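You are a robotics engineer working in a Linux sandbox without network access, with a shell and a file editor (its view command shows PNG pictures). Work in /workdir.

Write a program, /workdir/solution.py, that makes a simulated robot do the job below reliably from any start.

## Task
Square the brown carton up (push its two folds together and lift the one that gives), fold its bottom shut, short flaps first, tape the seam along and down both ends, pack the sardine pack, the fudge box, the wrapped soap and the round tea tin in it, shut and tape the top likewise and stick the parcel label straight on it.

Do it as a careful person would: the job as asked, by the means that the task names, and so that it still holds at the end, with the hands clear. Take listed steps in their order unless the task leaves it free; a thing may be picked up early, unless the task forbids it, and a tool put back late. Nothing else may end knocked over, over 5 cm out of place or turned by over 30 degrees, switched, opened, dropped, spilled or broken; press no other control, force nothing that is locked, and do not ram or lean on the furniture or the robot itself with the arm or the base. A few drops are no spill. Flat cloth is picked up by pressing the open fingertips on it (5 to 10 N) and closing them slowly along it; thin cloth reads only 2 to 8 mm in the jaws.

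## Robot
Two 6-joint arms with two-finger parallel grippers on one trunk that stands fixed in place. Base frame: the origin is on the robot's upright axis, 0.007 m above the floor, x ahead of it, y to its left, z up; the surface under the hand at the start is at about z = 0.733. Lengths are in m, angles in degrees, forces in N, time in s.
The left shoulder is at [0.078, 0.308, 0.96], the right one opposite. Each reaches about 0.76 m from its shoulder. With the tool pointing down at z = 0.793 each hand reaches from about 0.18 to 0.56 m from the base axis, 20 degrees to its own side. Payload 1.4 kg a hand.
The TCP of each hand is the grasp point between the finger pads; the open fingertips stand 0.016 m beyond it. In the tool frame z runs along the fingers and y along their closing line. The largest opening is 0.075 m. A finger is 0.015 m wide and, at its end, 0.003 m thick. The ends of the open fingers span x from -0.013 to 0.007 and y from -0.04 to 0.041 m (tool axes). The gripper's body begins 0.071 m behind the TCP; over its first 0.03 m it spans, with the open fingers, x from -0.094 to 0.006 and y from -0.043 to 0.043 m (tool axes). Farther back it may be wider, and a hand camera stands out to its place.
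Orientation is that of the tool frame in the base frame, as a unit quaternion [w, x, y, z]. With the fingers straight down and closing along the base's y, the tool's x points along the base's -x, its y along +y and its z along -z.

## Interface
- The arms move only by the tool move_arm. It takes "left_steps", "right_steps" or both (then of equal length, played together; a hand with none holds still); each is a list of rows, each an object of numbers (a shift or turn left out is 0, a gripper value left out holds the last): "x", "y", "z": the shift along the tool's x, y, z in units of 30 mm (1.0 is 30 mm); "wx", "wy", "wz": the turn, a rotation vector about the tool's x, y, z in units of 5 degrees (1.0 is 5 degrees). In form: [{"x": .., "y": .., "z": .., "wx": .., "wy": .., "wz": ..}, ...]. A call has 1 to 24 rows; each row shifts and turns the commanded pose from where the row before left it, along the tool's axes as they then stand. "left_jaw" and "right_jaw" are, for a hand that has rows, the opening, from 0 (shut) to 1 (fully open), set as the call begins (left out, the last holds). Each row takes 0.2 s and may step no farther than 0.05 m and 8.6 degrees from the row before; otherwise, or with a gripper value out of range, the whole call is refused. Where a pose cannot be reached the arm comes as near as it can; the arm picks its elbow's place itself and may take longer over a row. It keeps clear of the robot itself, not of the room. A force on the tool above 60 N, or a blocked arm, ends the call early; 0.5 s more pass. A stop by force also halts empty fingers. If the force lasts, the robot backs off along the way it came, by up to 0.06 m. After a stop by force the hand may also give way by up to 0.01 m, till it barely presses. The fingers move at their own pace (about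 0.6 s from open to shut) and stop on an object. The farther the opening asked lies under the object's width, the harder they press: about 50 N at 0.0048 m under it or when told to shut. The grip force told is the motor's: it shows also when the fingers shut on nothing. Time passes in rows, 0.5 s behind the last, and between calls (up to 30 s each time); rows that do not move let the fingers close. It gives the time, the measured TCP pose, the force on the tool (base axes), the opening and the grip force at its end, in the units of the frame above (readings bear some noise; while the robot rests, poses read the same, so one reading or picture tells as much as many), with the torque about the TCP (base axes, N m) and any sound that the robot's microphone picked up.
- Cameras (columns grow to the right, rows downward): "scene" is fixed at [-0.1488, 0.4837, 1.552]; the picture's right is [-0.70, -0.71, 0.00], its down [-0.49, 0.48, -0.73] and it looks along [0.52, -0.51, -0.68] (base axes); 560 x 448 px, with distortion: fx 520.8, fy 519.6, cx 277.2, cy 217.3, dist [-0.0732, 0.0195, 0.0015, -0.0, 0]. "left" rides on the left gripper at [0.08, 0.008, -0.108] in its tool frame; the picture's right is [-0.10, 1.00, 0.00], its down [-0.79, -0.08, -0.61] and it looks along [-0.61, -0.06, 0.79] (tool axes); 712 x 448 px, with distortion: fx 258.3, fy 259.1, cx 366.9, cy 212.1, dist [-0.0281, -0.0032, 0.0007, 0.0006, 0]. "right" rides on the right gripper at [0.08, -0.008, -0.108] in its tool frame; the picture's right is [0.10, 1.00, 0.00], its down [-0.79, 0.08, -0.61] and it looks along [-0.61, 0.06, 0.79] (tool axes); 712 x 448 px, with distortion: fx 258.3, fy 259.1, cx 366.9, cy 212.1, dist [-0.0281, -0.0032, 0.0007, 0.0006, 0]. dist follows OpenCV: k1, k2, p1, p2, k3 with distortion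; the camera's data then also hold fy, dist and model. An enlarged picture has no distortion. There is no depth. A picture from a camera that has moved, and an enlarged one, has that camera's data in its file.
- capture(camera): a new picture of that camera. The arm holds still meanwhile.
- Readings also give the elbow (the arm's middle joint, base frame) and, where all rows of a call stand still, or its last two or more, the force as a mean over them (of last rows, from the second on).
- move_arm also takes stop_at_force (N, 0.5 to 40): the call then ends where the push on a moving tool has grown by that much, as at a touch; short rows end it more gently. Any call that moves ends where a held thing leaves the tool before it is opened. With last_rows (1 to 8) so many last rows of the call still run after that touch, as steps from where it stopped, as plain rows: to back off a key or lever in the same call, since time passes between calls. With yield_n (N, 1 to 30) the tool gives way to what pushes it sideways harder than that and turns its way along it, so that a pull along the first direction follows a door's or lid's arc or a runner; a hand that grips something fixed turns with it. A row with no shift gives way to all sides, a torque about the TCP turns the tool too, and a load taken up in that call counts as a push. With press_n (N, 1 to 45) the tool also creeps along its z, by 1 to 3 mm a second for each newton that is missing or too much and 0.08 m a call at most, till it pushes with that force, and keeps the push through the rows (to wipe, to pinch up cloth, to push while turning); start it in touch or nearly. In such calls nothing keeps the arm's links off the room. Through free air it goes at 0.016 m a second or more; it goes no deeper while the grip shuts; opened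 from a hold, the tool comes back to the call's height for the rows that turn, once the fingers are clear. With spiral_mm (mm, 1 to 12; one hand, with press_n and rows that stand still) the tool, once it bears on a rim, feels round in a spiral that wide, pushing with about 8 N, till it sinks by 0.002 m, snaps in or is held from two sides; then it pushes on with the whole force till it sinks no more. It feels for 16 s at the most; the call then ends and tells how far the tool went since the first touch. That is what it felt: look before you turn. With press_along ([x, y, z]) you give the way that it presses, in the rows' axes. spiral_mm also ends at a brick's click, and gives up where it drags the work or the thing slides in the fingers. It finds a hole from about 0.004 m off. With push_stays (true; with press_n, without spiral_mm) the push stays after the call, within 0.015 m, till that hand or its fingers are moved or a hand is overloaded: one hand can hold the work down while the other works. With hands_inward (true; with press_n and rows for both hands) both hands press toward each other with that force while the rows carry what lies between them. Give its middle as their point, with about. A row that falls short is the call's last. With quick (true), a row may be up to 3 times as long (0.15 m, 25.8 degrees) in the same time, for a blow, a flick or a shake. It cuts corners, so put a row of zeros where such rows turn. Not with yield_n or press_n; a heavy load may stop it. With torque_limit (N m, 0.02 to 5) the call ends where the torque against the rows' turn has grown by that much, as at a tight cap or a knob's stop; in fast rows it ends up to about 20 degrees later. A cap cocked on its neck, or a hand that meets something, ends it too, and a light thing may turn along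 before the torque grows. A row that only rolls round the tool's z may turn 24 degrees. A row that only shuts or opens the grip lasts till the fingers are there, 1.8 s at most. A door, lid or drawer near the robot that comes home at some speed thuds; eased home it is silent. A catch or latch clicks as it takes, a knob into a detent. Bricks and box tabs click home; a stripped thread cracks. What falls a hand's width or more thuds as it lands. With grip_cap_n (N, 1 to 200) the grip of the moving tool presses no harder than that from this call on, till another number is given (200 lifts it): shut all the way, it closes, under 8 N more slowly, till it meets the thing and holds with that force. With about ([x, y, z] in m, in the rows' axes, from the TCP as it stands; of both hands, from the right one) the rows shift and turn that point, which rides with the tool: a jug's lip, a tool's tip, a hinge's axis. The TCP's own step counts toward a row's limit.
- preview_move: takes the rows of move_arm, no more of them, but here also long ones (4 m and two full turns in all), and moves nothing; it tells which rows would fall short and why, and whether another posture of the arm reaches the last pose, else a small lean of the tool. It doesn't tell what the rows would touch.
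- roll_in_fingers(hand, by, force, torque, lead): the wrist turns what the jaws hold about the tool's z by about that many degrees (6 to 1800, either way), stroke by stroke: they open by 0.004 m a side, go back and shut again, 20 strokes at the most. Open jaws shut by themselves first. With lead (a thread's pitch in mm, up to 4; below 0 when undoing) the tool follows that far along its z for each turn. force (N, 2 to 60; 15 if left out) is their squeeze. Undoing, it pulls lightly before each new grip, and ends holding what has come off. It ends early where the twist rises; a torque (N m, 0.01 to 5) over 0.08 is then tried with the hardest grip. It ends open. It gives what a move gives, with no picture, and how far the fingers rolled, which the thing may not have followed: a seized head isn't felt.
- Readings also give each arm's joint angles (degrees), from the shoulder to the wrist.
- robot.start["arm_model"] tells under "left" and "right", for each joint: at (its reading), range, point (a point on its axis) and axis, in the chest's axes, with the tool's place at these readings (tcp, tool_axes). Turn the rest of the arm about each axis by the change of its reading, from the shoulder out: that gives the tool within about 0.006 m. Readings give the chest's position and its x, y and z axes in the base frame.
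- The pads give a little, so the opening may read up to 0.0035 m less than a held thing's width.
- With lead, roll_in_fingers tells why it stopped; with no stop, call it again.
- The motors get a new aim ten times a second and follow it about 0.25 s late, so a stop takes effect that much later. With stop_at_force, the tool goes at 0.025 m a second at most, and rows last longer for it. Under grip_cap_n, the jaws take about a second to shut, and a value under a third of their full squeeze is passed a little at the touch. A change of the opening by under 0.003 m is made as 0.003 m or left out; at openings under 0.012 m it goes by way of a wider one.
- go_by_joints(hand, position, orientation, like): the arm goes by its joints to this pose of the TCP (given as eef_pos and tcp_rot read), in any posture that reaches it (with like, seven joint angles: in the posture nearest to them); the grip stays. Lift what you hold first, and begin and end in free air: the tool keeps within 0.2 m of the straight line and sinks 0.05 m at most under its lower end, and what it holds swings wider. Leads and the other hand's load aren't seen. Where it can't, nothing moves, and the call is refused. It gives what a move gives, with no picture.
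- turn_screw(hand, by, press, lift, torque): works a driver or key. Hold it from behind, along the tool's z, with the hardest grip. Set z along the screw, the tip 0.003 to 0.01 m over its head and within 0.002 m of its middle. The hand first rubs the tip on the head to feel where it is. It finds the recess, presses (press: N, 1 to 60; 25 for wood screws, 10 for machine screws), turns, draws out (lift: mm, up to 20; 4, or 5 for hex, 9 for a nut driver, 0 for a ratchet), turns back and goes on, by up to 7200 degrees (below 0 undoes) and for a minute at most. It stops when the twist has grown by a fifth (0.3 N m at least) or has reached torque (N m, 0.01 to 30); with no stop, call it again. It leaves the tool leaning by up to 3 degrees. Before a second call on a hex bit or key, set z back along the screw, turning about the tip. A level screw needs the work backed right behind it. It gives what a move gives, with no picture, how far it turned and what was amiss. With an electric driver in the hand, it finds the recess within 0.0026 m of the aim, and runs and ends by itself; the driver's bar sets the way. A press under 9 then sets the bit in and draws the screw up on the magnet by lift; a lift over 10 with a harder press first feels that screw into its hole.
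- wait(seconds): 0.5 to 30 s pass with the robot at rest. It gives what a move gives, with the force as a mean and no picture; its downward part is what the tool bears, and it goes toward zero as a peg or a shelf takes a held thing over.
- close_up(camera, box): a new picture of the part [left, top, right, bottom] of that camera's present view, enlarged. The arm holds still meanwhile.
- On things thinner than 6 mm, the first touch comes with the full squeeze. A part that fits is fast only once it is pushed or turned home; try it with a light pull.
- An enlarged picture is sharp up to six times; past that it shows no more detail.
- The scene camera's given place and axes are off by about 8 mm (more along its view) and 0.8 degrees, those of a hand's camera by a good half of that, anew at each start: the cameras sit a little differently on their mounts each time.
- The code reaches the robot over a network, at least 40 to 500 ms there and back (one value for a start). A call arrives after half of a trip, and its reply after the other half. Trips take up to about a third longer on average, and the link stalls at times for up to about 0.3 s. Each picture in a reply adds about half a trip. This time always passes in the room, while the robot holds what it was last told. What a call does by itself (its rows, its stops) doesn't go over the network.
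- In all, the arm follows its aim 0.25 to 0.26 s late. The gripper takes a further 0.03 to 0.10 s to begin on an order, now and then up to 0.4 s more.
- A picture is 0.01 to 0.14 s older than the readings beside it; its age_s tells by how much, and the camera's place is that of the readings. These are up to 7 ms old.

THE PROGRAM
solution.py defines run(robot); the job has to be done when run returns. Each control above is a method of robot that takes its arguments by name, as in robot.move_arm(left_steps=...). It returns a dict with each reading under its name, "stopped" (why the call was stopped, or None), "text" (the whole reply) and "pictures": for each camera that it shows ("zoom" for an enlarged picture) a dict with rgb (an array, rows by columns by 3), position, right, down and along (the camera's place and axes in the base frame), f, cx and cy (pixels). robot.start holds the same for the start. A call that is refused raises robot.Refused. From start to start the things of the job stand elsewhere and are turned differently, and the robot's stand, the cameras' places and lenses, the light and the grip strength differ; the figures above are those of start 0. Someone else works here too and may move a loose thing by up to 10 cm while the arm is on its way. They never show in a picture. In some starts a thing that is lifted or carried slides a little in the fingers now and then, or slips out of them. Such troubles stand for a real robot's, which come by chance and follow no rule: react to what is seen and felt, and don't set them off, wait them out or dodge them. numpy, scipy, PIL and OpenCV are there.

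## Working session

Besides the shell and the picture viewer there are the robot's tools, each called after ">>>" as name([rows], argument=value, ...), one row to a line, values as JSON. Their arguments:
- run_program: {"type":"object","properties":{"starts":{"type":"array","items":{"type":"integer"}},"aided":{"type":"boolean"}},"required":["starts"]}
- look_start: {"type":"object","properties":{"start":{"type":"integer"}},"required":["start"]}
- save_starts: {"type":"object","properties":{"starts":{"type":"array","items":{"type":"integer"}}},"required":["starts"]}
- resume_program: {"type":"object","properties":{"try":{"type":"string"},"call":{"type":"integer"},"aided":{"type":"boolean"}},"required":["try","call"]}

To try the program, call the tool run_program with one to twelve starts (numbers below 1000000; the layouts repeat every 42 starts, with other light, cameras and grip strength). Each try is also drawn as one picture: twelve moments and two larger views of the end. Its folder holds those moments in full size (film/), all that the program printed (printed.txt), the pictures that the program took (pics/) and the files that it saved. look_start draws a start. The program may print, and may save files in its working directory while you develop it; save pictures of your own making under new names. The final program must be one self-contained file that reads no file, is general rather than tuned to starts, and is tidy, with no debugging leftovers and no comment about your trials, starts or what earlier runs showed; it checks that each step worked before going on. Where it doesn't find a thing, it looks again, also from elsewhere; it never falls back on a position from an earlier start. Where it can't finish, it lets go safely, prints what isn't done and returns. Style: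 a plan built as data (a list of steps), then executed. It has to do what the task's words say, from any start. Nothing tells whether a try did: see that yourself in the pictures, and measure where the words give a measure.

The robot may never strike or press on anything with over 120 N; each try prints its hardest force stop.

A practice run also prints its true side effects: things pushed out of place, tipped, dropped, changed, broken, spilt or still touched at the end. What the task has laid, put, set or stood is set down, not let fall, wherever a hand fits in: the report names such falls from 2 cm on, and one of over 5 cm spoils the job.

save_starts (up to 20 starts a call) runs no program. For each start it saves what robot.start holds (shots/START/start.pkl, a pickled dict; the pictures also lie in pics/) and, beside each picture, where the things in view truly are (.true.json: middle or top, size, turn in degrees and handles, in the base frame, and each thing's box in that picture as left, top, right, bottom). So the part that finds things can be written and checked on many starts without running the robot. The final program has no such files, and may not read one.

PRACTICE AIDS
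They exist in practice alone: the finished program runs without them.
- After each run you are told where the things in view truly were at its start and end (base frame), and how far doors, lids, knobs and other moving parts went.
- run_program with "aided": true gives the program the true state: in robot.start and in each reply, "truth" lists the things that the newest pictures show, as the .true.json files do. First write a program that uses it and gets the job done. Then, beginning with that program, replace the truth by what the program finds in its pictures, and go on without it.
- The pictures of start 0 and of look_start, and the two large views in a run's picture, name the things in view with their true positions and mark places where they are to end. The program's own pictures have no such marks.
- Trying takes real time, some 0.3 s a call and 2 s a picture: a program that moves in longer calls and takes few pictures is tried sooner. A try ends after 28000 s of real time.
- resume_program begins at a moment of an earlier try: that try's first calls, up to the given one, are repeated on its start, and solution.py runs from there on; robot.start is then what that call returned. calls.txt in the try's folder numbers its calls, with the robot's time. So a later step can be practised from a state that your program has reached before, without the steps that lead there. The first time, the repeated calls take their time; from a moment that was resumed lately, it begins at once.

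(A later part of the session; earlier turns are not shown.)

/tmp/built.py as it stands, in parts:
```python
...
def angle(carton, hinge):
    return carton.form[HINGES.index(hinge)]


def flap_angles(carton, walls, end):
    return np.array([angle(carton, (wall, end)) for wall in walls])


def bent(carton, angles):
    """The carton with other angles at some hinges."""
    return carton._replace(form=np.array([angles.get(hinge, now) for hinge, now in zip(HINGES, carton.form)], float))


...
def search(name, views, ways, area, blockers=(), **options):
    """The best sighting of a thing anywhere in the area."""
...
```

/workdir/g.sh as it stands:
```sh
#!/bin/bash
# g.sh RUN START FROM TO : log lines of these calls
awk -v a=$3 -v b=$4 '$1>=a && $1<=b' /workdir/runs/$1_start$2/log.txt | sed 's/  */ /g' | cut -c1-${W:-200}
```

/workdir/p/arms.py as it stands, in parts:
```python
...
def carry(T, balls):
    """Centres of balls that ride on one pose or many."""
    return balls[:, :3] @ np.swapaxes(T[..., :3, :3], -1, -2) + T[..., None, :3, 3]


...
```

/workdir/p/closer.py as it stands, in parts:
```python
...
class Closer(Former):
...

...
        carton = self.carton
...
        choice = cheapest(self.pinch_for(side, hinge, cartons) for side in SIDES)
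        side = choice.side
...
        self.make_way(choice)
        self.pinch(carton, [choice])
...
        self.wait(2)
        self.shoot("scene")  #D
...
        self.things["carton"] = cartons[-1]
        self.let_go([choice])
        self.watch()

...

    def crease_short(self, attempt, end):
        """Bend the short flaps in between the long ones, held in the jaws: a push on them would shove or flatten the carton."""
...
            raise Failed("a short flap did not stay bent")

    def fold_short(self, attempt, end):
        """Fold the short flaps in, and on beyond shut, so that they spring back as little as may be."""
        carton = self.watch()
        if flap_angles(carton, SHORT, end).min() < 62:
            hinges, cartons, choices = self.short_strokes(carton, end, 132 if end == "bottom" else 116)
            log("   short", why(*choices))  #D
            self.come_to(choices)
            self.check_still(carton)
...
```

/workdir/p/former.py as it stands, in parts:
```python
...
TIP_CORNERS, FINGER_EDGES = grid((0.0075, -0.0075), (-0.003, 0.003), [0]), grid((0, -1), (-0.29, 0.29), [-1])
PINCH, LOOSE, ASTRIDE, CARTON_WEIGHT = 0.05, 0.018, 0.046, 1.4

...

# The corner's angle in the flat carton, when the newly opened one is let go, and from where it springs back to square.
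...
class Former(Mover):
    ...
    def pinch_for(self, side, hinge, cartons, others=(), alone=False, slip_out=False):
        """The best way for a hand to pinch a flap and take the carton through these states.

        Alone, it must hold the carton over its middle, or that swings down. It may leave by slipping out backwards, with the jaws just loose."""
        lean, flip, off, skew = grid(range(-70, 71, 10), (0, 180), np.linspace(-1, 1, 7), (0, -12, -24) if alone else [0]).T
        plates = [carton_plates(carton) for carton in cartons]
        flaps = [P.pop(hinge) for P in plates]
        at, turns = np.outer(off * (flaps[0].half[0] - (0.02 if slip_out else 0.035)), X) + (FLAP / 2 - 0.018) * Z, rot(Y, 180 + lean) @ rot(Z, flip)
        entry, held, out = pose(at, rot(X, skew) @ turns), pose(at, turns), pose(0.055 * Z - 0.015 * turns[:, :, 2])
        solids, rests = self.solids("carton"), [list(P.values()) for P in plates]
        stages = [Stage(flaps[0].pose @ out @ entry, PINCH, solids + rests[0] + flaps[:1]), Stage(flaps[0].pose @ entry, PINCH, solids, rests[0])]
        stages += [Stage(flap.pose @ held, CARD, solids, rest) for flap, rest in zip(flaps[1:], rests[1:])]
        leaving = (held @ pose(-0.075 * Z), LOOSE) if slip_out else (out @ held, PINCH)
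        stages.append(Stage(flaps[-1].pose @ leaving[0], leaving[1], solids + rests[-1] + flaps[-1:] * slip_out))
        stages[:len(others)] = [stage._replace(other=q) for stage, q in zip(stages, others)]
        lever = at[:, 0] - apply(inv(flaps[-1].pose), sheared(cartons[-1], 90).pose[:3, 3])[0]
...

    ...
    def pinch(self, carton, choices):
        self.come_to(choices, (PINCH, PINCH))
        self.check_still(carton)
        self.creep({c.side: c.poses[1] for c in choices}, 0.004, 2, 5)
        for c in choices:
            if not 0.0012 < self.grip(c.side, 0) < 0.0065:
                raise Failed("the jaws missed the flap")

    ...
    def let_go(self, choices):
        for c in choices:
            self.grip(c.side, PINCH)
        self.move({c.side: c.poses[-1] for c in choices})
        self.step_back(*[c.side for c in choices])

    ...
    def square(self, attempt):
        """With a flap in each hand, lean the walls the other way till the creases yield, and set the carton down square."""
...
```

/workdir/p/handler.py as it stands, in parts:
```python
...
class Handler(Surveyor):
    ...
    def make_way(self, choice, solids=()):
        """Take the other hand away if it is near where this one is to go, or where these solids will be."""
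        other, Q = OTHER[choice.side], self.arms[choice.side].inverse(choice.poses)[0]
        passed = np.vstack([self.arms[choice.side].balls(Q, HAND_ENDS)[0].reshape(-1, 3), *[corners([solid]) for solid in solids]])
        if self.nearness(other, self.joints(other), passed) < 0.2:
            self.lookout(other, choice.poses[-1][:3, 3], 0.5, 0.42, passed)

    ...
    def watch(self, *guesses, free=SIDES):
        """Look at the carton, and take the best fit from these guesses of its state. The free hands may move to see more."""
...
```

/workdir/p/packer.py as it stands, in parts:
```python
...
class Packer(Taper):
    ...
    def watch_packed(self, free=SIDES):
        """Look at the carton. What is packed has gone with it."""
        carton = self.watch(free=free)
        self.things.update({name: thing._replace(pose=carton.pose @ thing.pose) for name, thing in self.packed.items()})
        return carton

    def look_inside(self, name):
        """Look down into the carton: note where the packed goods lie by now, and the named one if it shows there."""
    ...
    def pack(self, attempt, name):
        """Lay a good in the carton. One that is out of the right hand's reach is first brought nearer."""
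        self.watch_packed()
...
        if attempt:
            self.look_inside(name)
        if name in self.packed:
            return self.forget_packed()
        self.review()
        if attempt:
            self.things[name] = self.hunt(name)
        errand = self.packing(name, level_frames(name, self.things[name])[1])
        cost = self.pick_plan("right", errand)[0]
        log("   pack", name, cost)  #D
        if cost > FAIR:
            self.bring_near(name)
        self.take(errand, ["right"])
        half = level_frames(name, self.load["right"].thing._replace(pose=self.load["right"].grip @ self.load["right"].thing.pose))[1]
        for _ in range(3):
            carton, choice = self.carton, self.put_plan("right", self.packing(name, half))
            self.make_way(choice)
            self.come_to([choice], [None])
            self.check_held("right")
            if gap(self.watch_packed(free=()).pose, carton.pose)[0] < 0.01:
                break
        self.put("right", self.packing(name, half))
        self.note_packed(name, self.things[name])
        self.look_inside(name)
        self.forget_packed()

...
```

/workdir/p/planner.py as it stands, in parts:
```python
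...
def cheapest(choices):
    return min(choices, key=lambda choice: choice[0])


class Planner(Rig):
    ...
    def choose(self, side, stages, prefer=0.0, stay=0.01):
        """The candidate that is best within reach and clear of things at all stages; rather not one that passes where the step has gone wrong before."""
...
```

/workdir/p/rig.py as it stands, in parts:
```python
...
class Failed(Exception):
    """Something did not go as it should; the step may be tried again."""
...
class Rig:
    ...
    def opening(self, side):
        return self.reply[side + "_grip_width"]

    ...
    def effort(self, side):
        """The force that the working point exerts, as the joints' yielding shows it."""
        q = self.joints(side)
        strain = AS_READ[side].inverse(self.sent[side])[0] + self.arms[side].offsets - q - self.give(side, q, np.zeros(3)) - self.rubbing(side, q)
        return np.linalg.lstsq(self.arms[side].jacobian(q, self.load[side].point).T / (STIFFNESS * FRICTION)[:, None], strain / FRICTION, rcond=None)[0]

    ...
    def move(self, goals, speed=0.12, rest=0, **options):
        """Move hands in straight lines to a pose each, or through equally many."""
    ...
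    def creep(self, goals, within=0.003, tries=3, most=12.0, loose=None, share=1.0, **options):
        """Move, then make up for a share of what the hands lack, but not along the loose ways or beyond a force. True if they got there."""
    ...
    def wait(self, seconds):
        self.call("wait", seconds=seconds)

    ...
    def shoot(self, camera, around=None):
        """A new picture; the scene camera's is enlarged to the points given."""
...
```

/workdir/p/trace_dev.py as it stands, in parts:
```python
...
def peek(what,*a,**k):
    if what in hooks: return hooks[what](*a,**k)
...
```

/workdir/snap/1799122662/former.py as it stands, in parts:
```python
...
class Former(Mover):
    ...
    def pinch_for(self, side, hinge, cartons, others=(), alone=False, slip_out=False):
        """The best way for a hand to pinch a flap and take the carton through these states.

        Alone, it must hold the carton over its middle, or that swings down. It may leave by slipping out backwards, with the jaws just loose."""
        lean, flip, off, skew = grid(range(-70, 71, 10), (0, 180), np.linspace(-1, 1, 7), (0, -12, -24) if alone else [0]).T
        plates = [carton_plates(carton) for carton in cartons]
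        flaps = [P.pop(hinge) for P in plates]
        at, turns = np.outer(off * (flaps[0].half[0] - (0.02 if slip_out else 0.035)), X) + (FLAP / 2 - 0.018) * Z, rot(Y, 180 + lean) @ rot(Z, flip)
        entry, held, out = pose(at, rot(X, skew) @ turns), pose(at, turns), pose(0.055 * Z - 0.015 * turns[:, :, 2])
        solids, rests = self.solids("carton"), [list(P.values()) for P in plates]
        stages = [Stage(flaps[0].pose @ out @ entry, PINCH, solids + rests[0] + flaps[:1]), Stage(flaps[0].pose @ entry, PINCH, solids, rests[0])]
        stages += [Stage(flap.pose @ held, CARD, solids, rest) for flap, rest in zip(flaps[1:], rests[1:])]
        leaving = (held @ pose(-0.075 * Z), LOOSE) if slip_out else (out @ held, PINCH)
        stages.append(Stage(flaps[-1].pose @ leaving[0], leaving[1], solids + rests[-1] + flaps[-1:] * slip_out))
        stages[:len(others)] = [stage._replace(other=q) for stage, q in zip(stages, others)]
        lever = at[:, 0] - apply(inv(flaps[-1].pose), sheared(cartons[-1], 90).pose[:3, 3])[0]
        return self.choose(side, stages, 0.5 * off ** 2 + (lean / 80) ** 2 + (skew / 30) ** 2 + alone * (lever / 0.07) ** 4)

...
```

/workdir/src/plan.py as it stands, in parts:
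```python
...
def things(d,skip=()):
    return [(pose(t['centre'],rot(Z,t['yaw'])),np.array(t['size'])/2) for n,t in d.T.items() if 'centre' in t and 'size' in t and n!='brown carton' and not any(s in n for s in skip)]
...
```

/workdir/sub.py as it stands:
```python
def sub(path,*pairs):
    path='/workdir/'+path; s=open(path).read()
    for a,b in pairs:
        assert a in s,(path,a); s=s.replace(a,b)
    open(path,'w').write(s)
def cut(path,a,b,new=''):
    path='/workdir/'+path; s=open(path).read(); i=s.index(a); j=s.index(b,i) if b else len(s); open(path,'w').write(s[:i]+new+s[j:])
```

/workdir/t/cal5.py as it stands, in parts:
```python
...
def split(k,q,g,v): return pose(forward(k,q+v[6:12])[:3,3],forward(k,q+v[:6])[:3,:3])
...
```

```bash
cd /workdir; cat p/gunner.py; sed -n 1,150p p/mover.py
```

```text
from turner import *

# ---------------------------------------------------------------- handling the tape gun

# A way to move the gun: tool poses on it, its width there, the squeeze, the height to carry it at,
# the stance in which to let it go and the one that it ends in.
Haul = namedtuple("Haul", "grips width squeeze rise let_go ends", defaults=[GUN_STANCES[0]] * 2)


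def gun_grips(for_taping):
    """Tool poses on the gun's handle, and what each costs. For taping, the hand's camera has to be over the roll."""
    tilt, ahead = (grid(range(14, 30, 3), [1]) if for_taping else grid(range(-5, 36, 5), (1, -1))).T
    return pose(-0.004 * Z, rot(Y, -tilt) @ axes(-Z, ahead[:, None] * X)), ((tilt - 20) / (9 if for_taping else 40)) ** 2


def gun_hauls(gun):
    """The ways to handle a gun whose handle the upright hand cannot use, the best first.

    If it stands, it is taken by its roll and tipped over. On its wrong side, it is stood up. Else it is dragged: by its handle,
    with a hand that leans to reach farther and grips so lightly that the gun stays flat, or by its roller."""
    if abs(gun.pose[2, 2]) < 0.5:
        tilt, way = grid(range(-60, 61, 15), (1, -1)).T
        roll, pitch = max(GUN_STANCES, key=lambda stance: gun_stance(0, *stance)[2, :3] @ gun.pose[2, :3])
        grips = pose(ROLL * [1, 1, 0], axes(-gun.pose[2, :3] * [1, 1, 0], y=way[:, None] * Z) @ rot(Y, tilt)) @ pose(-0.028 * Z)
        return [Haul(grips, 0.056, 200, 0.02, (roll / 2, pitch), (0, pitch))]
    yaw, tilt = grid((-20, 0, 20, 160, 180, 200), range(-44, 45, 22)).T
    by_roller = pose(R=rot(Z, yaw) @ axes(-Z * np.sign(gun.pose[2, 2]), y=Y) @ rot(Y, tilt)) @ pose(-0.006 * Z), 2 * ROLLER, 200, 0.003
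    handle = gun_grips(False)[0]
    if gun.pose[2, 2] < 0:
        return [Haul(GUN_HOLD @ turn(X, 180) @ handle, 0.022, 200, 0.06, *[GUN_STANCES[2]] * 2), Haul(*by_roller, *[GUN_STANCES[1]] * 2)]
    leaning = np.concatenate([GUN_HOLD @ pose(0.002 * Z, rot(X, lean)) @ handle[:14] for lean in (-26, -18, 18, 26)])
    return [Haul(leaning, 0.028, 16, 0), Haul(*by_roller)]


class Gunner(Turner):
    """Moves the tape gun with the right hand, also from wherever it has fallen."""

    @property
    def gun(self):
        return self.things["tape gun"]

    def find_gun(self):
        self.things["tape gun"] = self.hunt("tape gun")

    def gun_amiss(self):
        """How far the gun lies from its place, and by how much it is turned."""
        return gap(*(gun.pose @ pose(GUN_MIDDLE) for gun in (self.gun, self.home["tape gun"])))

    def gun_places(self, steps):
        """Level frames for the gun, shifted and turned about its roll from where it belongs, and what each costs for lack of room."""
        gun = self.home["tape gun"]
        roll = apply(gun.pose, ROLL)
        places = pose(roll + steps * [1, 1, 0], rot(Z, steps[:, 2])) @ pose(-roll)
        return places @ gun.pose @ GUN_HOLD, self.crowding(places, shape("tape gun", gun), self.solids("tape gun"), 0.03, 0.03)

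    def gun_cost(self, errand):
        """What it costs to take the gun by its handle for an errand. That is of no use unless it lies on its proper side."""
        return self.pick_plan("right", errand)[0] if self.gun.pose[2, 2] > 0.5 else np.inf

    def haul_plan(self, haul, target):
        """The best way to bring the gun nearer to the target with this haul, the jaws' opening for it, and the gun's pose after it."""
        gun, others = self.gun, self.solids("tape gun")
        (here, there), pace = (np.r_[apply(P, ROLL)[:2], heading(P[:3, 0])] for P in (gun.pose, target)), np.array([0.05, 0.05, 20])
        steps = there + pace * (np.round((here - there) / pace) + grid(range(-5, 3), range(-3, 4), range(-5, 6)))
        goals, rests, flat = (pose(steps * [1, 1, 0], rot(Z, steps[:, 2])) @ gun_stance(self.table, *stance) for stance in (haul.let_go, haul.ends, (0, 0)))
        costs = sum(gap(flat @ part, target @ part)[0] for part in (pose(), GUN_HOLD, pose(HANDLE))) / 0.15
        for poses in (blend(gun.pose, goals, 0.33), blend(gun.pose, goals, 0.67), rests):
            costs += 0.2 * self.crowding(poses @ inv(gun.pose), shape("tape gun", gun), others, 0.03, 0.06)
        n, k, lean = grid(np.argsort(costs)[:150], range(len(haul.grips)), (0, -14, 14)).astype(int).T
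        first, opening = gun.pose @ haul.grips[k] @ turn(X, lean), min(OPEN, haul.width + 0.03)
        last = goals[n] @ haul.grips[k] @ turn(X, lean * (haul.squeeze < 50))
        carried = [first, *(pose(haul.rise * Z) @ blend(first, last, part) for part in (0, 0.5, 1)), last, last @ pose(-0.07 * Z)]
        stages = [Stage(pose(0.05 * Z) @ first @ pose(-0.025 * Z), opening, self.solids())] + [Stage(poses, opening, others) for poses in carried]
        awkward = np.abs(lean) / 14 + 1 + first[:, 2, 2] + 20 * np.maximum(0, np.abs(first[:, 2, 1]) - 0.55)
        choice = self.choose("right", stages, np.sqrt(3 * (costs[n] - costs.min())) + awkward)
        return choice, opening, rests[n[choice.index]]

    def haul_gun(self, target):
        """Bring the gun one step nearer to lying at the target."""
        gun = self.gun
        plans = [(*self.haul_plan(haul, target), haul) for haul in gun_hauls(gun)]
        choice, opening, rest, haul = min(plans, key=lambda plan: max(plan[0].cost, 1.5 * FAIR))
        log("   haul", haul.width, haul.let_go, why(choice), mm(apply(rest, ROLL)), heading(rest[:3, 0]), mm(apply(target, ROLL)), choice.poses[1][2, 1])  #D
        self.make_way(choice)
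        self.come_to([choice], [opening])
        if self.close_look("right", "tape gun"):
            self.seize("right", "tape gun", self.gun.pose @ inv(gun.pose) @ choice.poses[1], haul.width, haul.squeeze)
            self.load["right"] = Load(weight=GUN_WEIGHT * (haul.rise > 0.01), middle=apply(inv(choice.poses[1]) @ gun.pose, GUN_MIDDLE))
            self.move({"right": choice.poses[2:5]}, 0.07 if haul.rise else 0.04)
            self.creep({"right": choice.poses[5]}, 0.004, 1 if haul.rise else 3, 6, speed=GENTLY)
            log("   hauled", mm(self.opening("right")), mm(self.lag("right")), self.effort("right").round())  #D
            self.release("right", opening)
            self.things["tape gun"] = Thing(rest)
            self.move({"right": choice.poses[6]}, GENTLY, grip_cap_n=200)
            self.lookout("right", apply(rest, GUN_MIDDLE), 0.4, -1)
            self.close_look("right", "tape gun")

    def move_gun(self, errand):
        """Lay the gun at one of the errand's goals. Haul it while it lies so that its handle is of no use."""
        target = errand.goals[errand.costs.argmin()] @ inv(GUN_HOLD)
        for _ in range(5):
            if self.gun_cost(errand) < 2 * FAIR:
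                break
            self.haul_gun(target)
            if astray("tape gun", self.gun, Thing(target)) < 0.035 and self.gun.pose[2, 2] > 0.5:
                return
        self.put(self.take(errand, ["right"]), errand)
        self.close_look("right", "tape gun")

    def clear_fold(self, attempt):
        """Lay the gun aside, if it alone keeps the right hand from the flat carton's fold."""
        if lying(self.carton) and angle(self.carton, "corner") < 14:
            hemmed, free = (self.fold_push("right", self.carton, (FLAT, 25, 60, 88), but=[*GOODS, *more]) for more in ([], ["tape gun"]))
            log("   clear fold", hemmed.cost, free.cost)  #D
            if free.cost < FAIR and hemmed.cost > free.cost + FAIR:
                steps = grid(np.arange(-0.14, 0.05, 0.02), np.arange(-0.16, 0, 0.02), range(-10, 31, 10))
                goals, costs = self.gun_places(steps)
                guns = goals @ inv(GUN_HOLD)
                costs += np.linalg.norm(steps / [0.15, 0.15, 90], axis=1) + self.crowding(
                    guns, shape("tape gun", Thing(pose())), [Solid(ground(self.carton.pose, self.table) @ SLAB_MIDDLE, SLAB + [0.04, 0, 0.1])], 0.06, 9)
                best = np.argsort(costs)[:40]
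                self.move_gun(Errand("tape gun", *gun_grips(False), goals[best], costs[best] - costs.min()))
                self.step_back()

    def take_gun(self, errand):
        """Take the gun for an errand. If the wrist cannot do so where it lies, lay it more handily first."""
        for most in (FAIR, DOABLE, DOABLE):
            if self.gun_cost(errand) < most:
                break
            steps = grid(np.arange(-0.12, 0.05, 0.02), np.arange(0, 0.13, 0.02), range(-10, 51, 10))
            goals, costs = self.gun_places(steps)
            costs += self.rate("right", [Stage(goals @ errand.grips[errand.prefer.argmin()], OPEN, self.solids("tape gun"))], stay=0)
            costs += np.linalg.norm(steps / [0.15, 0.15, 90], axis=1)
            best = np.argsort(costs)[:20]
            self.move_gun(Errand("tape gun", *gun_grips(False), goals[best], costs[best] - costs.min()))
        self.take(errand, ["right"])

    def return_gun(self, attempt):
        """Lay the gun back where it belongs; by way of another grip, if the wrist cannot do so with this one."""
        steps = grid(np.arange(-0.12, 0.05, 0.01), np.arange(-0.02, 0.13, 0.01), range(-15, 51, 5))
        goals, costs = self.gun_places(steps)
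        amiss = np.linalg.norm(steps / [0.028, 0.028, 17], axis=1)
        near = Errand("tape gun", *gun_grips(False), goals, costs - costs.min() + np.minimum(amiss, 1) ** 2 + 2 * (amiss > 1) + 0.1 * amiss)
        if self.load["right"].name:
            self.check_held("right")
            self.put("right", near)
            self.close_look("right", "tape gun")
        for again in (True, True, False):
            far, turned = self.gun_amiss()
            log("   gun is off by", mm(far), turned)  #D
            if far < 0.035 and turned < 21:
                return
            if again:
                self.move_gun(near._replace(goals=goals[amiss < 1], costs=amiss[amiss < 1] ** 2))
        raise Failed("the tape gun is not back in its place")
from handler import *

# ---------------------------------------------------------------- picking and placing the goods

SQUEEZE = {"sardine pack": 9.2, "fudge box": 8.4, "wrapped soap": 11, "tea tin": 13, "tape gun": 200}

# Where the jaws take the gun's handle, in the gun's frame.
GUN_HOLD = pose([-0.186, 0.031, 0])

# A thing to be moved: the grips that will do and the level frames where it may end, each with their costs;
# the height to come down from; and the solids that hem the hand in there, which has to be put up with.
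Errand = namedtuple("Errand", "name grips prefer goals costs rise fence", defaults=(None, None, 0.06, []))


def level_frames(name, thing):
    """Frames where a thing is held, with z up and y along a way in which the jaws may close on it; and its half sizes in them."""
    if name == "tape gun":
        return (thing.pose @ GUN_HOLD)[None], np.array([0.06, 0.011, 0.029])
    solid = shape(name, thing)[0]
    up = int(np.abs(solid.pose[2, :3]).argmax())
    across, along = sorted(set(range(3)) - {up}, key=lambda k: solid.half[k])
    yaws = np.arange(0, 360, 20) if solid.sides > 4 and up == 2 else heading(solid.pose[:3, along]) + np.array([0, 180])
    return pose(solid.pose[:3, 3], rot(Z, yaws)), solid.half[[along, across, up]]


def grips_on(half):
    """Tool poses in the level frame of a thing with these half sizes, and what each costs."""
    tilt, off = grid(range(-48, 49, 6), (0, -0.25, 0.25) if half[0] > 0.03 else [0]).T
    turns = rot(Y, 180 + tilt)
    height = np.maximum(half[2] - 0.022, 0.005 - half[2] + 0.008 * np.abs(turns[:, 2]).sum(1))
    return tip_at(np.outer(off * half[0], X) + np.outer(height, Z) + 0.008 * turns[:, :, 2], turns), (tilt / 45) ** 2 + np.abs(off)


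class Mover(Handler):
    """Moves the goods from place to place."""

    def close_look(self, side, name):
        """Find a thing afresh in a hand's camera and the scene's. Gives whether it lies about where it was."""
        thing = self.things[name]
        views = self.look((side, "scene"), corners(shape(name, thing)).mean(0) + 0.15 * grid((-1, 1), (-1, 1), [0]))
        seen = self.find_near(name, views)
        peek("seen", self, name, views, seen)  #D
        if seen.score < SEEN:
            self.things[name] = self.hunt(name)
            return False
        slip = offset(views[0].eye, seen.fit.eyes[0])
        near = apply(views[0].eye @ inv(nudge(0.6 * slip)) @ inv(views[0].eye), seen.thing.pose[:3, 3])
        self.things[name] = seen.thing._replace(pose=pose(np.r_[near[:2], seen.thing.pose[2, 3]], seen.thing.pose[:3, :3]))
        return astray(name, thing, seen.thing) < 0.012

    def pick_plan(self, side, errand):
        """The best way for a hand to take a thing so that it can also put it at one of the goals, if there are any.

        The hand may lean to the side, but not for a frail thing, which would be wedged and crushed."""
        name, grips, prefer = errand[:3]
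        frames, half = level_frames(name, self.things[name])
        if errand.goals is not None:
            pairs = (errand.goals @ grips[:, None]).reshape(-1, 4, 4)
            placing = self.rate(side, self.put_stages(errand, pairs, 2 * half[1]), np.add.outer(prefer, errand.costs).ravel(), 0, 3)
            prefer = np.minimum(placing.reshape(len(grips), -1).min(1), 99) - bool(errand.fence) * min(placing.min(), DOABLE)
        lean, twist = grid((0, -9, 9) if SQUEEZE[name] > 10 else [0], (0, -8, 8) if name == "tape gun" else [0]).T
        leans = pose(np.outer(0.0006 * np.abs(lean), Z), rot(Z, twist) @ rot(X, lean))
        poses = ((frames @ leans[:, None]).reshape(-1, 4, 4) @ grips[:, None]).reshape(-1, 4, 4)
        prefer = np.add.outer(prefer, np.repeat(np.abs(lean) / 6 + np.abs(twist) / 10, len(frames))).ravel()
        opening = min(OPEN, 2 * half[1] + 0.024)
        choice = self.choose(side, [Stage(pose(0.045 * Z) @ poses @ pose(-0.025 * Z), opening, self.solids()), Stage(poses, opening, self.solids(name))], prefer)
        return choice.cost, choice, grips[choice.index // (len(leans) * len(frames))], frames[choice.index % len(frames)], opening

    def put_stages(self, errand, poses, width):
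        return [Stage(pose(up * Z) @ poses, width + 0.008, errand.fence or self.solids(errand.name)) for up in (errand.rise, errand.rise / 2, 0)]

    def push_free(self, name):
        """Push a good that the jaws cannot get round to where there is more room. Gives whether that could be done."""
        solids, ways = shape(name, self.things[name]), rot(Z, np.arange(0, 360, 20)) @ X

        def plan(n):
            line = [*solids[0].pose[:2, 3], self.table + 0.013] - np.outer(np.arange(0, 0.09, 0.002), ways[n])
            behind = tip_at(line[(distance(line, solids[0]) > 0.014).argmax()], ANY_TURN)
            stages = [Stage(pose(0.02 * Z) @ behind @ pose(-0.03 * Z), 0, self.solids()), Stage(behind, 0, self.solids()),
                      Stage(pose(0.064 * ways[n]) @ behind, 0, self.solids(name))]
            choice = cheapest(self.choose(side, stages, 1 + ANY_TURN[:, 2, 2]) for side in SIDES)
            return choice.cost, choice

        choice = cheapest_of(self.crowding(pose(0.05 * ways), solids, self.solids(name), 0.055, 0.03), plan, 8)[1]
        log("   push", name, why(choice), mm(choice.poses[2][:3, 3] - choice.poses[1][:3, 3]))  #D
        if choice.cost > 1.5 * FAIR:
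            return False
        self.make_way(choice)
        self.come_to([choice])
        self.creep({choice.side: choice.poses[1]}, 0.004, 2, 4, speed=0.04)
        self.move({choice.side: choice.poses[2]}, GENTLY)
        self.move({choice.side: self.drawn_back(choice.side, choice.poses[2], 0.07)}, 0.06)
        self.close_look(choice.side, name)
        return True

    def seize(self, side, name, goal, width, squeeze):
        """Lower the open jaws round a thing, and close them on it."""
        self.creep({side: pose(0.034 * (Z - goal[2, 1] * goal[:3, 1])) @ goal}, 0.002, 2, speed=0.08)
        self.creep({side: goal}, 0.003, 3, 4, speed=0.035)
        if np.linalg.norm(self.lag(side) / [0.016, 0.016, 0.008 if name in GOODS else 0.012]) > 1:
            log("   lag", mm(self.lag(side)), self.effort(side).round(), mm(self.point(side) - self.table * Z))  #D
            raise Failed(f"the fingers met something on their way to the {name}")
        if abs(self.grip(side, 0, squeeze) - width) > 0.011:
            raise Failed(f"the jaws missed the {name}")
        log("   gripped", name, mm(self.opening(side)), mm(width), self.reply[side + "_gripper_force"])  #D

    def take(self, errand, sides=SIDES):
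        """Pick a thing up with the hand that is best for the errand. Gives that hand."""
        name = errand.name
        for left in range(5)[::-1]:
            cost, choice, grip, frame, opening = cheapest(self.pick_plan(side, errand) for side in sides)
            log("   pick", name, why(choice))  #D
            if cost > 1.5 * FAIR and sides == SIDES and left > 2 and self.push_free(name):
                continue
            side = choice.side
            self.make_way(choice)
            self.come_to([choice], [opening])
            if self.close_look(side, name):
                break
        else:
            raise Failed(f"the {name} does not stay where it was seen")
        frames, half = level_frames(name, self.things[name])
        found = frames[gap(frames, frame)[1].argmin()]
        goal = found @ inv(frame) @ choice.poses[1]
        self.seize(side, name, goal, 2 * half[1], SQUEEZE[name])
        self.hold(side, name, self.things[name]._replace(pose=inv(found @ grip) @ self.things[name].pose), grip)
        self.move({side: self.drawn_back(side, goal, 0.07)}, 0.06)
        log("   lifted", mm(self.opening(side)), self.reply[side + "_gripper_force"])  #D
        self.check_held(side)
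        return side

    def put_plan(self, side, errand):
        return self.choose(side, self.put_stages(errand, errand.goals @ self.load[side].grip, self.opening(side)), errand.costs)

    def put(self, side, errand):
        """Set what the hand holds down at the best of the errand's goals."""
        choice, width = self.put_plan(side, errand), self.opening(side)
        log("   put", errand.name, why(choice), mm(errand.goals[choice.index][:3, 3]))  #D
        self.make_way(choice)
        self.come_to([choice], [None])
        for up in (*np.linspace(errand.rise, 0.016, int(errand.rise / 0.035) + 1)[1:], 0):
            if up:
                self.creep({side: pose(up * Z) @ choice.poses[2]}, 0.003, 2, 4, {side: Z}, speed=0.06)
            else:
                self.move({side: choice.poses[2]}, GENTLY, push={side: -2.5 * Z})
            log("     down", mm(up), mm(self.lag(side)), self.effort(side).round())  #D
            if self.lag(side)[2] < (-0.008 if up else -0.015) - 0.0015 * self.load[side].weight or self.opening(side) < 0.012:
                self.move({side: choice.poses[0]}, 0.08)
                raise Failed(f"the {errand.name} did not get down to its place")
        self.release(side, width + 0.011)
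```

```bash
cd /workdir; cat > e1.py <<'E'
from sub import *
sub('p/former.py',
('''        return self.choose(side, stages, 0.5 * off ** 2 + (lean / 80) ** 2 + (skew / 30) ** 2 + alone * (lever / 0.07) ** 4)''',
'''        sunk = np.maximum(0, FLAP / 2 + 0.008 - carry(entry, HEEL[None])[:, 0, 2])
        return self.choose(side, stages, 0.5 * off ** 2 + (lean / 80) ** 2 + (skew / 30) ** 2 + alone * (lever / 0.07) ** 4 + (sunk / 0.009) ** 2)'''),
('''PINCH, LOOSE, ASTRIDE, CARTON_WEIGHT = 0.05, 0.018, 0.046, 1.4
''','''PINCH, LOOSE, ASTRIDE, CARTON_WEIGHT = 0.05, 0.018, 0.046, 1.4

# Where a leaning hand's body would come down on the edge of the flap between its fingers.
HEEL = np.array([-0.094, 0, -0.071])
'''))
sub('p/closer.py',
('''    def crease_short(self, attempt, end):
        """Bend the short flaps in between the long ones, held in the jaws: a push on them would shove or flatten the carton."""
        for hinge in ((wall, end) for wall in SHORT):
            carton = self.watch()
            if angle(carton, hinge) < 24:
                cartons = [bent(carton, {hinge: a}) for a in (angle(carton, hinge), 25, 42, 57, 33)]
                choice = cheapest(self.pinch_for(side, hinge, cartons) for side in SIDES)
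                log("   crease", why(choice))  #D
                self.make_way(choice)
                self.pinch(carton, [choice])
                self.creep({choice.side: choice.poses[2:5]}, 0.003, 2, 4, speed=0.07, push={choice.side: -Z})
                self.wait(2)
                self.shoot("scene")  #D
                peek("truth", (mm(self.lag(choice.side)), self.effort(choice.side).round()))  #D
                self.move({choice.side: choice.poses[5]}, 0.07)
                self.things["carton"] = cartons[-1]
                self.let_go([choice])
        if flap_angles(self.watch(), SHORT, end).min() < 22:
            raise Failed("a short flap did not stay bent")
''','''    def bend(self, hinge, most, rest):
        """Take a flap in the jaws, bend it to an angle, and let it go at the one that it springs back to."""
        carton = self.carton
        cartons = [bent(carton, {hinge: a}) for a in (*np.interp((0, 0.44, 0.74, 1), (0, 1), (angle(carton, hinge), most)), rest)]
        choice = cheapest(self.pinch_for(side, hinge, cartons) for side in SIDES)
        side = choice.side
        log("   bend", hinge, most, why(choice))  #D
        self.make_way(choice)
        self.pinch(carton, [choice])
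        self.move({side: choice.poses[2]}, 0.07, push={side: -0.4 * Z})
        log("     bending", mm(self.lag(side)), self.effort(side).round(), mm(self.opening(side)))  #D
        if np.linalg.norm(self.lag(side)) > 0.03:
            self.move({side: choice.poses[1]}, 0.07)
            raise Failed("a flap is jammed")
        self.creep({side: choice.poses[3:5]}, 0.003, 2, 4, speed=0.07, push={side: -Z})
        self.wait(2)
        self.shoot("scene")  #D
        peek("truth", (mm(self.lag(side)), self.effort(side).round()))  #D
        self.move({side: choice.poses[5]}, 0.07)
        self.things["carton"] = cartons[-1]
        self.let_go([choice])
        self.watch()

    def spread(self, walls, end, most):
        """Bend those of these flaps back that lean into the carton by more than so much."""
        for hinge in [(wall, end) for wall in walls] * 2:
            if angle(self.carton, hinge) > most:
                self.bend(hinge, -min(50, 22 + angle(self.carton, hinge)), -4)

    def crease_short(self, attempt, end):
        """Bend the short flaps in between the long ones, held in the jaws: a push on them would shove or flatten the carton."""
        bends = flap_angles(self.watch(), SHORT, end)
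        if bends.min() < 22:
            self.spread(LONG, end, 4 if attempt else 7)
            if bends.max() < 15 and end == "bottom" and abs(angle(self.carton, "corner") - 90) > 7:
                self.square(attempt)
        for wall in SHORT:
            if angle(self.carton, (wall, end)) < 24:
                self.bend((wall, end), 57, 33)
        if flap_angles(self.carton, SHORT, end).min() < 22:
            raise Failed("a short flap did not stay bent")
'''))
sub('p/packer.py',
('''        self.watch_packed()
        if attempt:
            self.look_inside(name)
''','''        self.watch_packed()
        self.spread(WALLS, "top", 10 if attempt else 16)
        if attempt:
            self.look_inside(name)
'''))
E
PYTHONPATH=. python3 e1.py; grep -h -A3 " crease " runs/12[89]_*/log.txt | grep TRUE | cut -c1-170 | awk 'NR%4==0' | head -24; python3 - <<'E'
import re,glob
# seen long flap angles just before crease
for f in sorted(glob.glob('/workdir/runs/12[789]_*/log.txt')):
    L=open(f).read().split('\n'); out=[]
    for i,l in enumerate(L):
        if ' crease ' in l:
            p=[x for x in L[:i] if 'seen carton' in x][-1]
            m=re.search(r'roll (-?\d+).* c (\d+) top \[(.*?)\] bot \[(.*?)\]',p)
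            a=(m.group(4) if abs(int(m.group(1)))>90 else m.group(3)).split()
            out.append(f"{a[1]},{a[3]}")
    print(f.split('/')[-2],' '.join(out))
E
```

```text
285     ([-2 -1 -1] [-0 -0 -1]) TRUE [406 -198 137] yaw 122 roll 180 pitch 0 c 89 top [0 0 -0 1] bot [30 -0 56 0]
434     ([-3 -3 -1] [-1 -0 0]) TRUE [387 -222 136] yaw 125 roll 180 pitch 0 c 90 top [1 1 0 1] bot [30 -1 56 -1]
317     ([-3 -4 -2] [-0 -1 -1]) TRUE [410 -176 136] yaw 121 roll -180 pitch 0 c 89 top [1 1 -0 1] bot [30 -4 57 0]
385     ([-1 -2 0] [1 -2 -3]) TRUE [381 -248 135] yaw 121 roll -180 pitch 0 c 90 top [0 1 -0 0] bot [29 -2 56 1]
230     ([-0 0 -1] [0 -0 -0]) TRUE [405 -180 133] yaw 120 roll 180 pitch 0 c 89 top [0 0 -0 1] bot [30 -5 57 1]
263     ([-2 -2 -2] [-0 0 0]) TRUE [429 -203 136] yaw 114 roll 180 pitch 0 c 90 top [0 1 0 1] bot [30 -1 56 1]
296     ([-1 1 -2] [-1 1 -0]) TRUE [388 -204 135] yaw 119 roll 180 pitch 0 c 88 top [1 1 -0 0] bot [30 -3 57 1]
334     ([-1 0 -3] [-0 1 0]) TRUE [442 -223 138] yaw 114 roll -180 pitch 0 c 90 top [0 1 -0 0] bot [30 -0 56 1]
1047     ([-2 0 -0] [0 1 -1]) TRUE [438 -204 52] yaw 121 roll 0 pitch 0 c 90 top [56 0 -0 0] bot [90 90 90 90]
354     ([-2 0 -2] [0 1 -1]) TRUE [430 -204 137] yaw 115 roll 180 pitch 0 c 91 top [0 1 -0 0] bot [56 0 1 1]
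282     ([-2 0 -2] [1 0 -1]) TRUE [390 -204 136] yaw 118 roll 180 pitch 0 c 92 top [1 0 -0 1] bot [55 -4 0 1]
338     ([-1 0 -3] [0 -1 -0]) TRUE [391 -207 136] yaw 118 roll 179 pitch 0 c 92 top [1 0 -0 1] bot [55 -6 -1 1]
234     ([-0 1 -1] [1 2 -2]) TRUE [409 -182 136] yaw 119 roll 180 pitch 0 c 90 top [0 0 -0 0] bot [57 -5 1 1]
257     ([-2 -1 -2] [-0 -0 -2]) TRUE [386 -201 137] yaw 117 roll 180 pitch 0 c 89 top [0 1 -0 1] bot [56 -0 0 2]
337     ([-0 1 -2] [0 1 -2]) TRUE [391 -222 135] yaw 118 roll 180 pitch 0 c 90 top [0 0 -0 1] bot [56 1 -1 1]
355     ([-3 1 -4] [-0 2 -2]) TRUE [392 -208 136] yaw 118 roll 179 pitch 0 c 90 top [1 2 -0 -0] bot [56 -5 -1 2]
265     ([-2 0 -3] [-0 1 -2]) TRUE [413 -205 137] yaw 118 roll 180 pitch 0 c 91 top [0 0 -0 1] bot [56 -5 -0 1]
344     ([-1 -1 -2] [0 0 -2]) TRUE [410 -180 134] yaw 121 roll 180 pitch 0 c 89 top [1 0 -0 0] bot [56 -4 1 1]
127_start24 
127_start31 -6,1 -5,2 1,2 1,1
127_start32 -1,2 0,2 1,0 2,-0
127_start33 -1,2 -1,3 1,-0 1,-1
127_start34 -2,1 -1,1 2,-2 2,-1
127_start35 -1,4 -2,4 2,1 2,1
127_start36 -3,4 -3,4
127_start37 -5,2 -4,1 0,-0 2,1
127_start38 -1,2 -1,1 1,0 1,-1
127_start39 -5,1 -5,2 3,2 1,1
127_start40 -4,2 -5,3 0,1 2,-0
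127_start41 -4,2 -5,3 2,1 5,-0
128_start109 -1,2 -2,4
128_start43 -1,1 -1,1 1,1 1,0
128_start45 -1,1 -1,1 2,0 2,1
128_start62 -4,2 -4,3 1,1 2,-1
128_start63 -3,2 -2,3 -0,-2 2,-2
128_start64 -5,2 -5,2 2,1 1,1
128_start65 -1,2 -1,1 1,-0 3,-1
128_start66 
128_start68 
128_start69 -3,3 -5,7 2,2 2,-0
128_start77 1,3 0,3 3,0 3,-0
128_start78 -2,2 -2,2 2,0 2,0
129_start108 -3,0 -4,3
129_start110 1,2 0,3 1,-0 3,-0
129_start151 
129_start42 -5,2 -3,3 3,1 4,0
129_start44 -6,2 -6,2 1,-3 4,-1
129_start46 -5,2 -6,4 2,-0 2,-1
129_start47 -2,16 -1,21 -4,21 -3,19 -4,20 -3,20
129_start48 -1,1 -0,2 3,-0 1,1
129_start49 1,2 -0,4 0,1 1,-0
129_start50 -6,2 -7,4 -0,2 1,-0
129_start55 -5,2 -6,4 1,1 2,-1
129_start61 -5,1 -5,2 0,1 0,1
```

```bash
cd /workdir; W=200 ./g.sh 129 61 545 700; grep -E "^(58[2-8]|62[0-2]|65[5-7]) " runs/129_start61/read.txt | sed 's/ l \[.* r \[/ r [/'; cat runs/129_start61/printed.txt | head
```

```text
545 pick tape gun ((r 0.1))
550 seen tape gun 0.56/0.56 99 [550 -688 28] -11 ERR [-1 -3 1] -0.2 []
556 gripped tape gun 22 22 54.7
557 lifted 22 54.4
560 held tape gun 0.588 124 [2 -1 -0] [0 -0 0] (ERR [-1 -3 2] roller [-1 -5 3])
560 put tape gun ((r 0)) [380 -571 773]
564 down 16 [1 -1 -5] [0 -0 -1]
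565 down 0 [1 -1 -2] [-0 0 -2]
570 seen tape gun 0.62/0.62 86 [564 -503 31] 30 ERR [4 -2 5] -0.2 []
570 pick tape gun ((r 0.1))
575 seen tape gun 0.73/0.73 161 [558 -501 31] 29 ERR [-1 -1 4] -0.5 []
580 gripped tape gun 22 22 54.7
581 lifted 22 54.9
584 held tape gun 0.546 156 [-1 -2 2] [0 -2 -1] (ERR [1 -1 1] roller [1 -1 -2])
587 seen carton 0.84/0.84 412 [410 -200 133] yaw 128 roll 180 pitch 0 c 90 top [2 1 1 1] bot [87 52 88 52] ERR [1 -0 -1] -0.8 [1 0 1 1 1 -0 -0 0 -0]
587 tape ((r 0) (l 0.4) (left 3.41 margin 4 lack [0 0 0.6 0.3 0.3 0.2 0.3 0.3 0 0 0] q [-36 52 -54 77 -37 -114]))
588 call move_arm stopped in row 7 (right hand): the held thing left the tool; the commanded pose is now the measured one ()
588 strain right:(254 126) 35
588 FAILED tape stopped in row 7 (right hand): the held thing left the tool; the commanded pose is now the measured one (tape:122 come_to:184 go:183 play:159)
591 at failure TRUE [409 -199 134] yaw 129 roll 180 pitch 0 c 90 top [1 0 -0 0] bot [88 53 88 52]
602 seen carton 0.79/0.79 481 [409 -201 135] yaw 128 roll 180 pitch 0 c 91 top [2 0 1 1] bot [88 53 87 52] ERR [1 -2 1] -1 [1 1 0 1 1 1 -0 -0 -1]
605 seen tape gun 0.69/0.69 226 [587 -550 28] 50 ERR [-4 3 1] -0 []
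611 seen carton 0.86/0.86 336 [409 -199 134] yaw 128 roll 180 pitch 0 c 90 top [2 1 1 0] bot [88 52 87 52] ERR [1 1 -0] -0.9 [0 1 1 1 0 0 -0 -0 -0]
611 shift -0.595 0 -0.595
611 STEP 10 set_for_taping | sim 1250 wall 2184 cpu 197
614 pick tape gun ((right 2.78 margin 11 lack [0 0] q [-56 62 -43 65 17 82]))
618 seen tape gun 0.66/0.66 169 [587 -552 28] 50 ERR [-5 0 1] -0.3 []
621 gripped tape gun 22 22 55.2
622 call move_arm stopped in row 8 (right hand): the held thing left the tool; the commanded pose is now the measured one ()
622 FAILED tape stopped in row 8 (right hand): the held thing left the tool; the commanded pose is now the measured one (tape:118 take_gun:136 take:127 move:182 play:159)
625 at failure TRUE [409 -200 134] yaw 129 roll 180 pitch 0 c 90 top [1 0 -0 0] bot [88 53 88 52]
636 seen carton 0.79/0.79 509 [409 -202 135] yaw 128 roll 180 pitch 0 c 91 top [2 1 1 1] bot [87 52 84 52] ERR [1 -2 1] -1.1 [1 0 1 1 0 -0 -0 -3 -1]
639 seen tape gun 0.68/0.68 225 [607 -576 28] 41 ERR [-3 2 2] -0.3 []
642 seen sardine pack 0.66/0.66 31 [373 203 52] -65 ERR [-25 -14 40] 58.2 [-0.07]
645 seen carton 0.85/0.85 280 [408 -201 135] yaw 128 roll 179 pitch 0 c 90 top [2 2 1 0] bot [86 51 83 52] ERR [-0 -2 1] -1.2 [0 0 2 1 0 -1 -2 -4 -1]
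645 shift -0.598 0 -0.598
645 STEP 10 set_for_taping | sim 1312 wall 2280 cpu 212
648 pick tape gun ((r 2))
652 seen tape gun 0.62/0.62 165 [606 -577 28] 41 ERR [-4 1 1] -0.2 []
656 gripped tape gun 22 22 54.9
657 call move_arm stopped in row 8 (right hand): the held thing left the tool; the commanded pose is now the measured one ()
657 FAILED tape stopped in row 8 (right hand): the held thing left the tool; the commanded pose is now the measured one (tape:118 take_gun:136 take:127 move:182 play:159)
660 at failure TRUE [409 -200 134] yaw 129 roll -180 pitch 0 c 90 top [1 0 -0 0] bot [88 53 88 52]
671 seen carton 0.80/0.80 504 [410 -201 135] yaw 128 roll -180 pitch 0 c 91 top [2 1 1 1] bot [87 53 87 52] ERR [1 -2 1] -0.8 [1 1 1 1 1 -1 0 -1 -1]
674 seen tape gun 0.63/0.63 103 [525 -503 28] 96 ERR [-77 94 2] 57.2 []
677 seen sardine pack 0.72/0.72 108 [402 218 14] 56 ERR [4 1 3] -0.8 [-0.06]
677 seen tape gun 0.58/0.58 234 [599 -587 25] 42 ERR [-4 10 -1] 2.9 []
680 seen carton 0.82/0.82 277 [409 -199 133] yaw 129 roll -180 pitch 0 c 89 top [1 2 0 2] bot [86 53 87 52] ERR [1 1 -1] -0.7 [-1 0 1 0 1 -1 1 -0 -0]
680 shift -0.592 0 -0.592
680 STEP 10 set_for_taping | sim 1378 wall 2365 cpu 225
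683 pick tape gun ((right 3.2 margin 14 lack [0 0] q [-57 60 -38 60 16 89]))
687 seen tape gun 0.67/0.67 162 [599 -594 26] 40 ERR [-3 3 -1] 0.5 []
691 gripped tape gun 22 22 54.8
692 lifted 22 54.8
695 held tape gun 0.494 166 [-1 -2 0] [1 0 -0] (ERR [-1 -1 3] roller [0 0 4])
698 seen carton 0.86/0.86 403 [409 -200 132] yaw 129 roll -180 pitch 0 c 90 top [1 1 1 2] bot [87 53 87 52] ERR [1 -0 -2] -0.6 [0 0 1 1 1 -1 -0 -0 -0]
698 tape ((r 0) (l 0.4) (left 3.38 margin 4 lack [0 0 0.6 0.3 0.3 0.2 0.3 0.2 0 0 0] q [-36 52 -53 76 -37 -114]))
588 r [472 -599 934] q [-51 34 88 28 54 81] F [0 0 0] w 0.0 42
620 r [444 -686 780] q [-55 67 52 52 72 87] F [-7 9 3] w 45.8 0
621 r [443 -687 784] q [-55 67 51 53 72 87] F [0 -4 3] w 22.3 55
622 r [456 -656 871] q [-53 53 60 56 69 90] F [0 0 0] w 0.0 38
655 r [446 -686 778] q [-55 67 53 51 72 88] F [-7 10 3] w 45.5 0
656 r [445 -687 781] q [-55 67 52 52 71 88] F [-7 11 2] w 22.3 55
657 r [428 -683 864] q [-57 57 54 60 68 86] F [1 0 0] w 0.0 42
Could not open the carton and stand it up: the carton was moved.
Could not tape the bottom: stopped in row 7 (right hand): the held thing left the tool; the commanded pose is now the measured one.
Could not tape the bottom: stopped in row 8 (right hand): the held thing left the tool; the commanded pose is now the measured one.
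Could not tape the bottom: stopped in row 8 (right hand): the held thing left the tool; the commanded pose is now the measured one.
```

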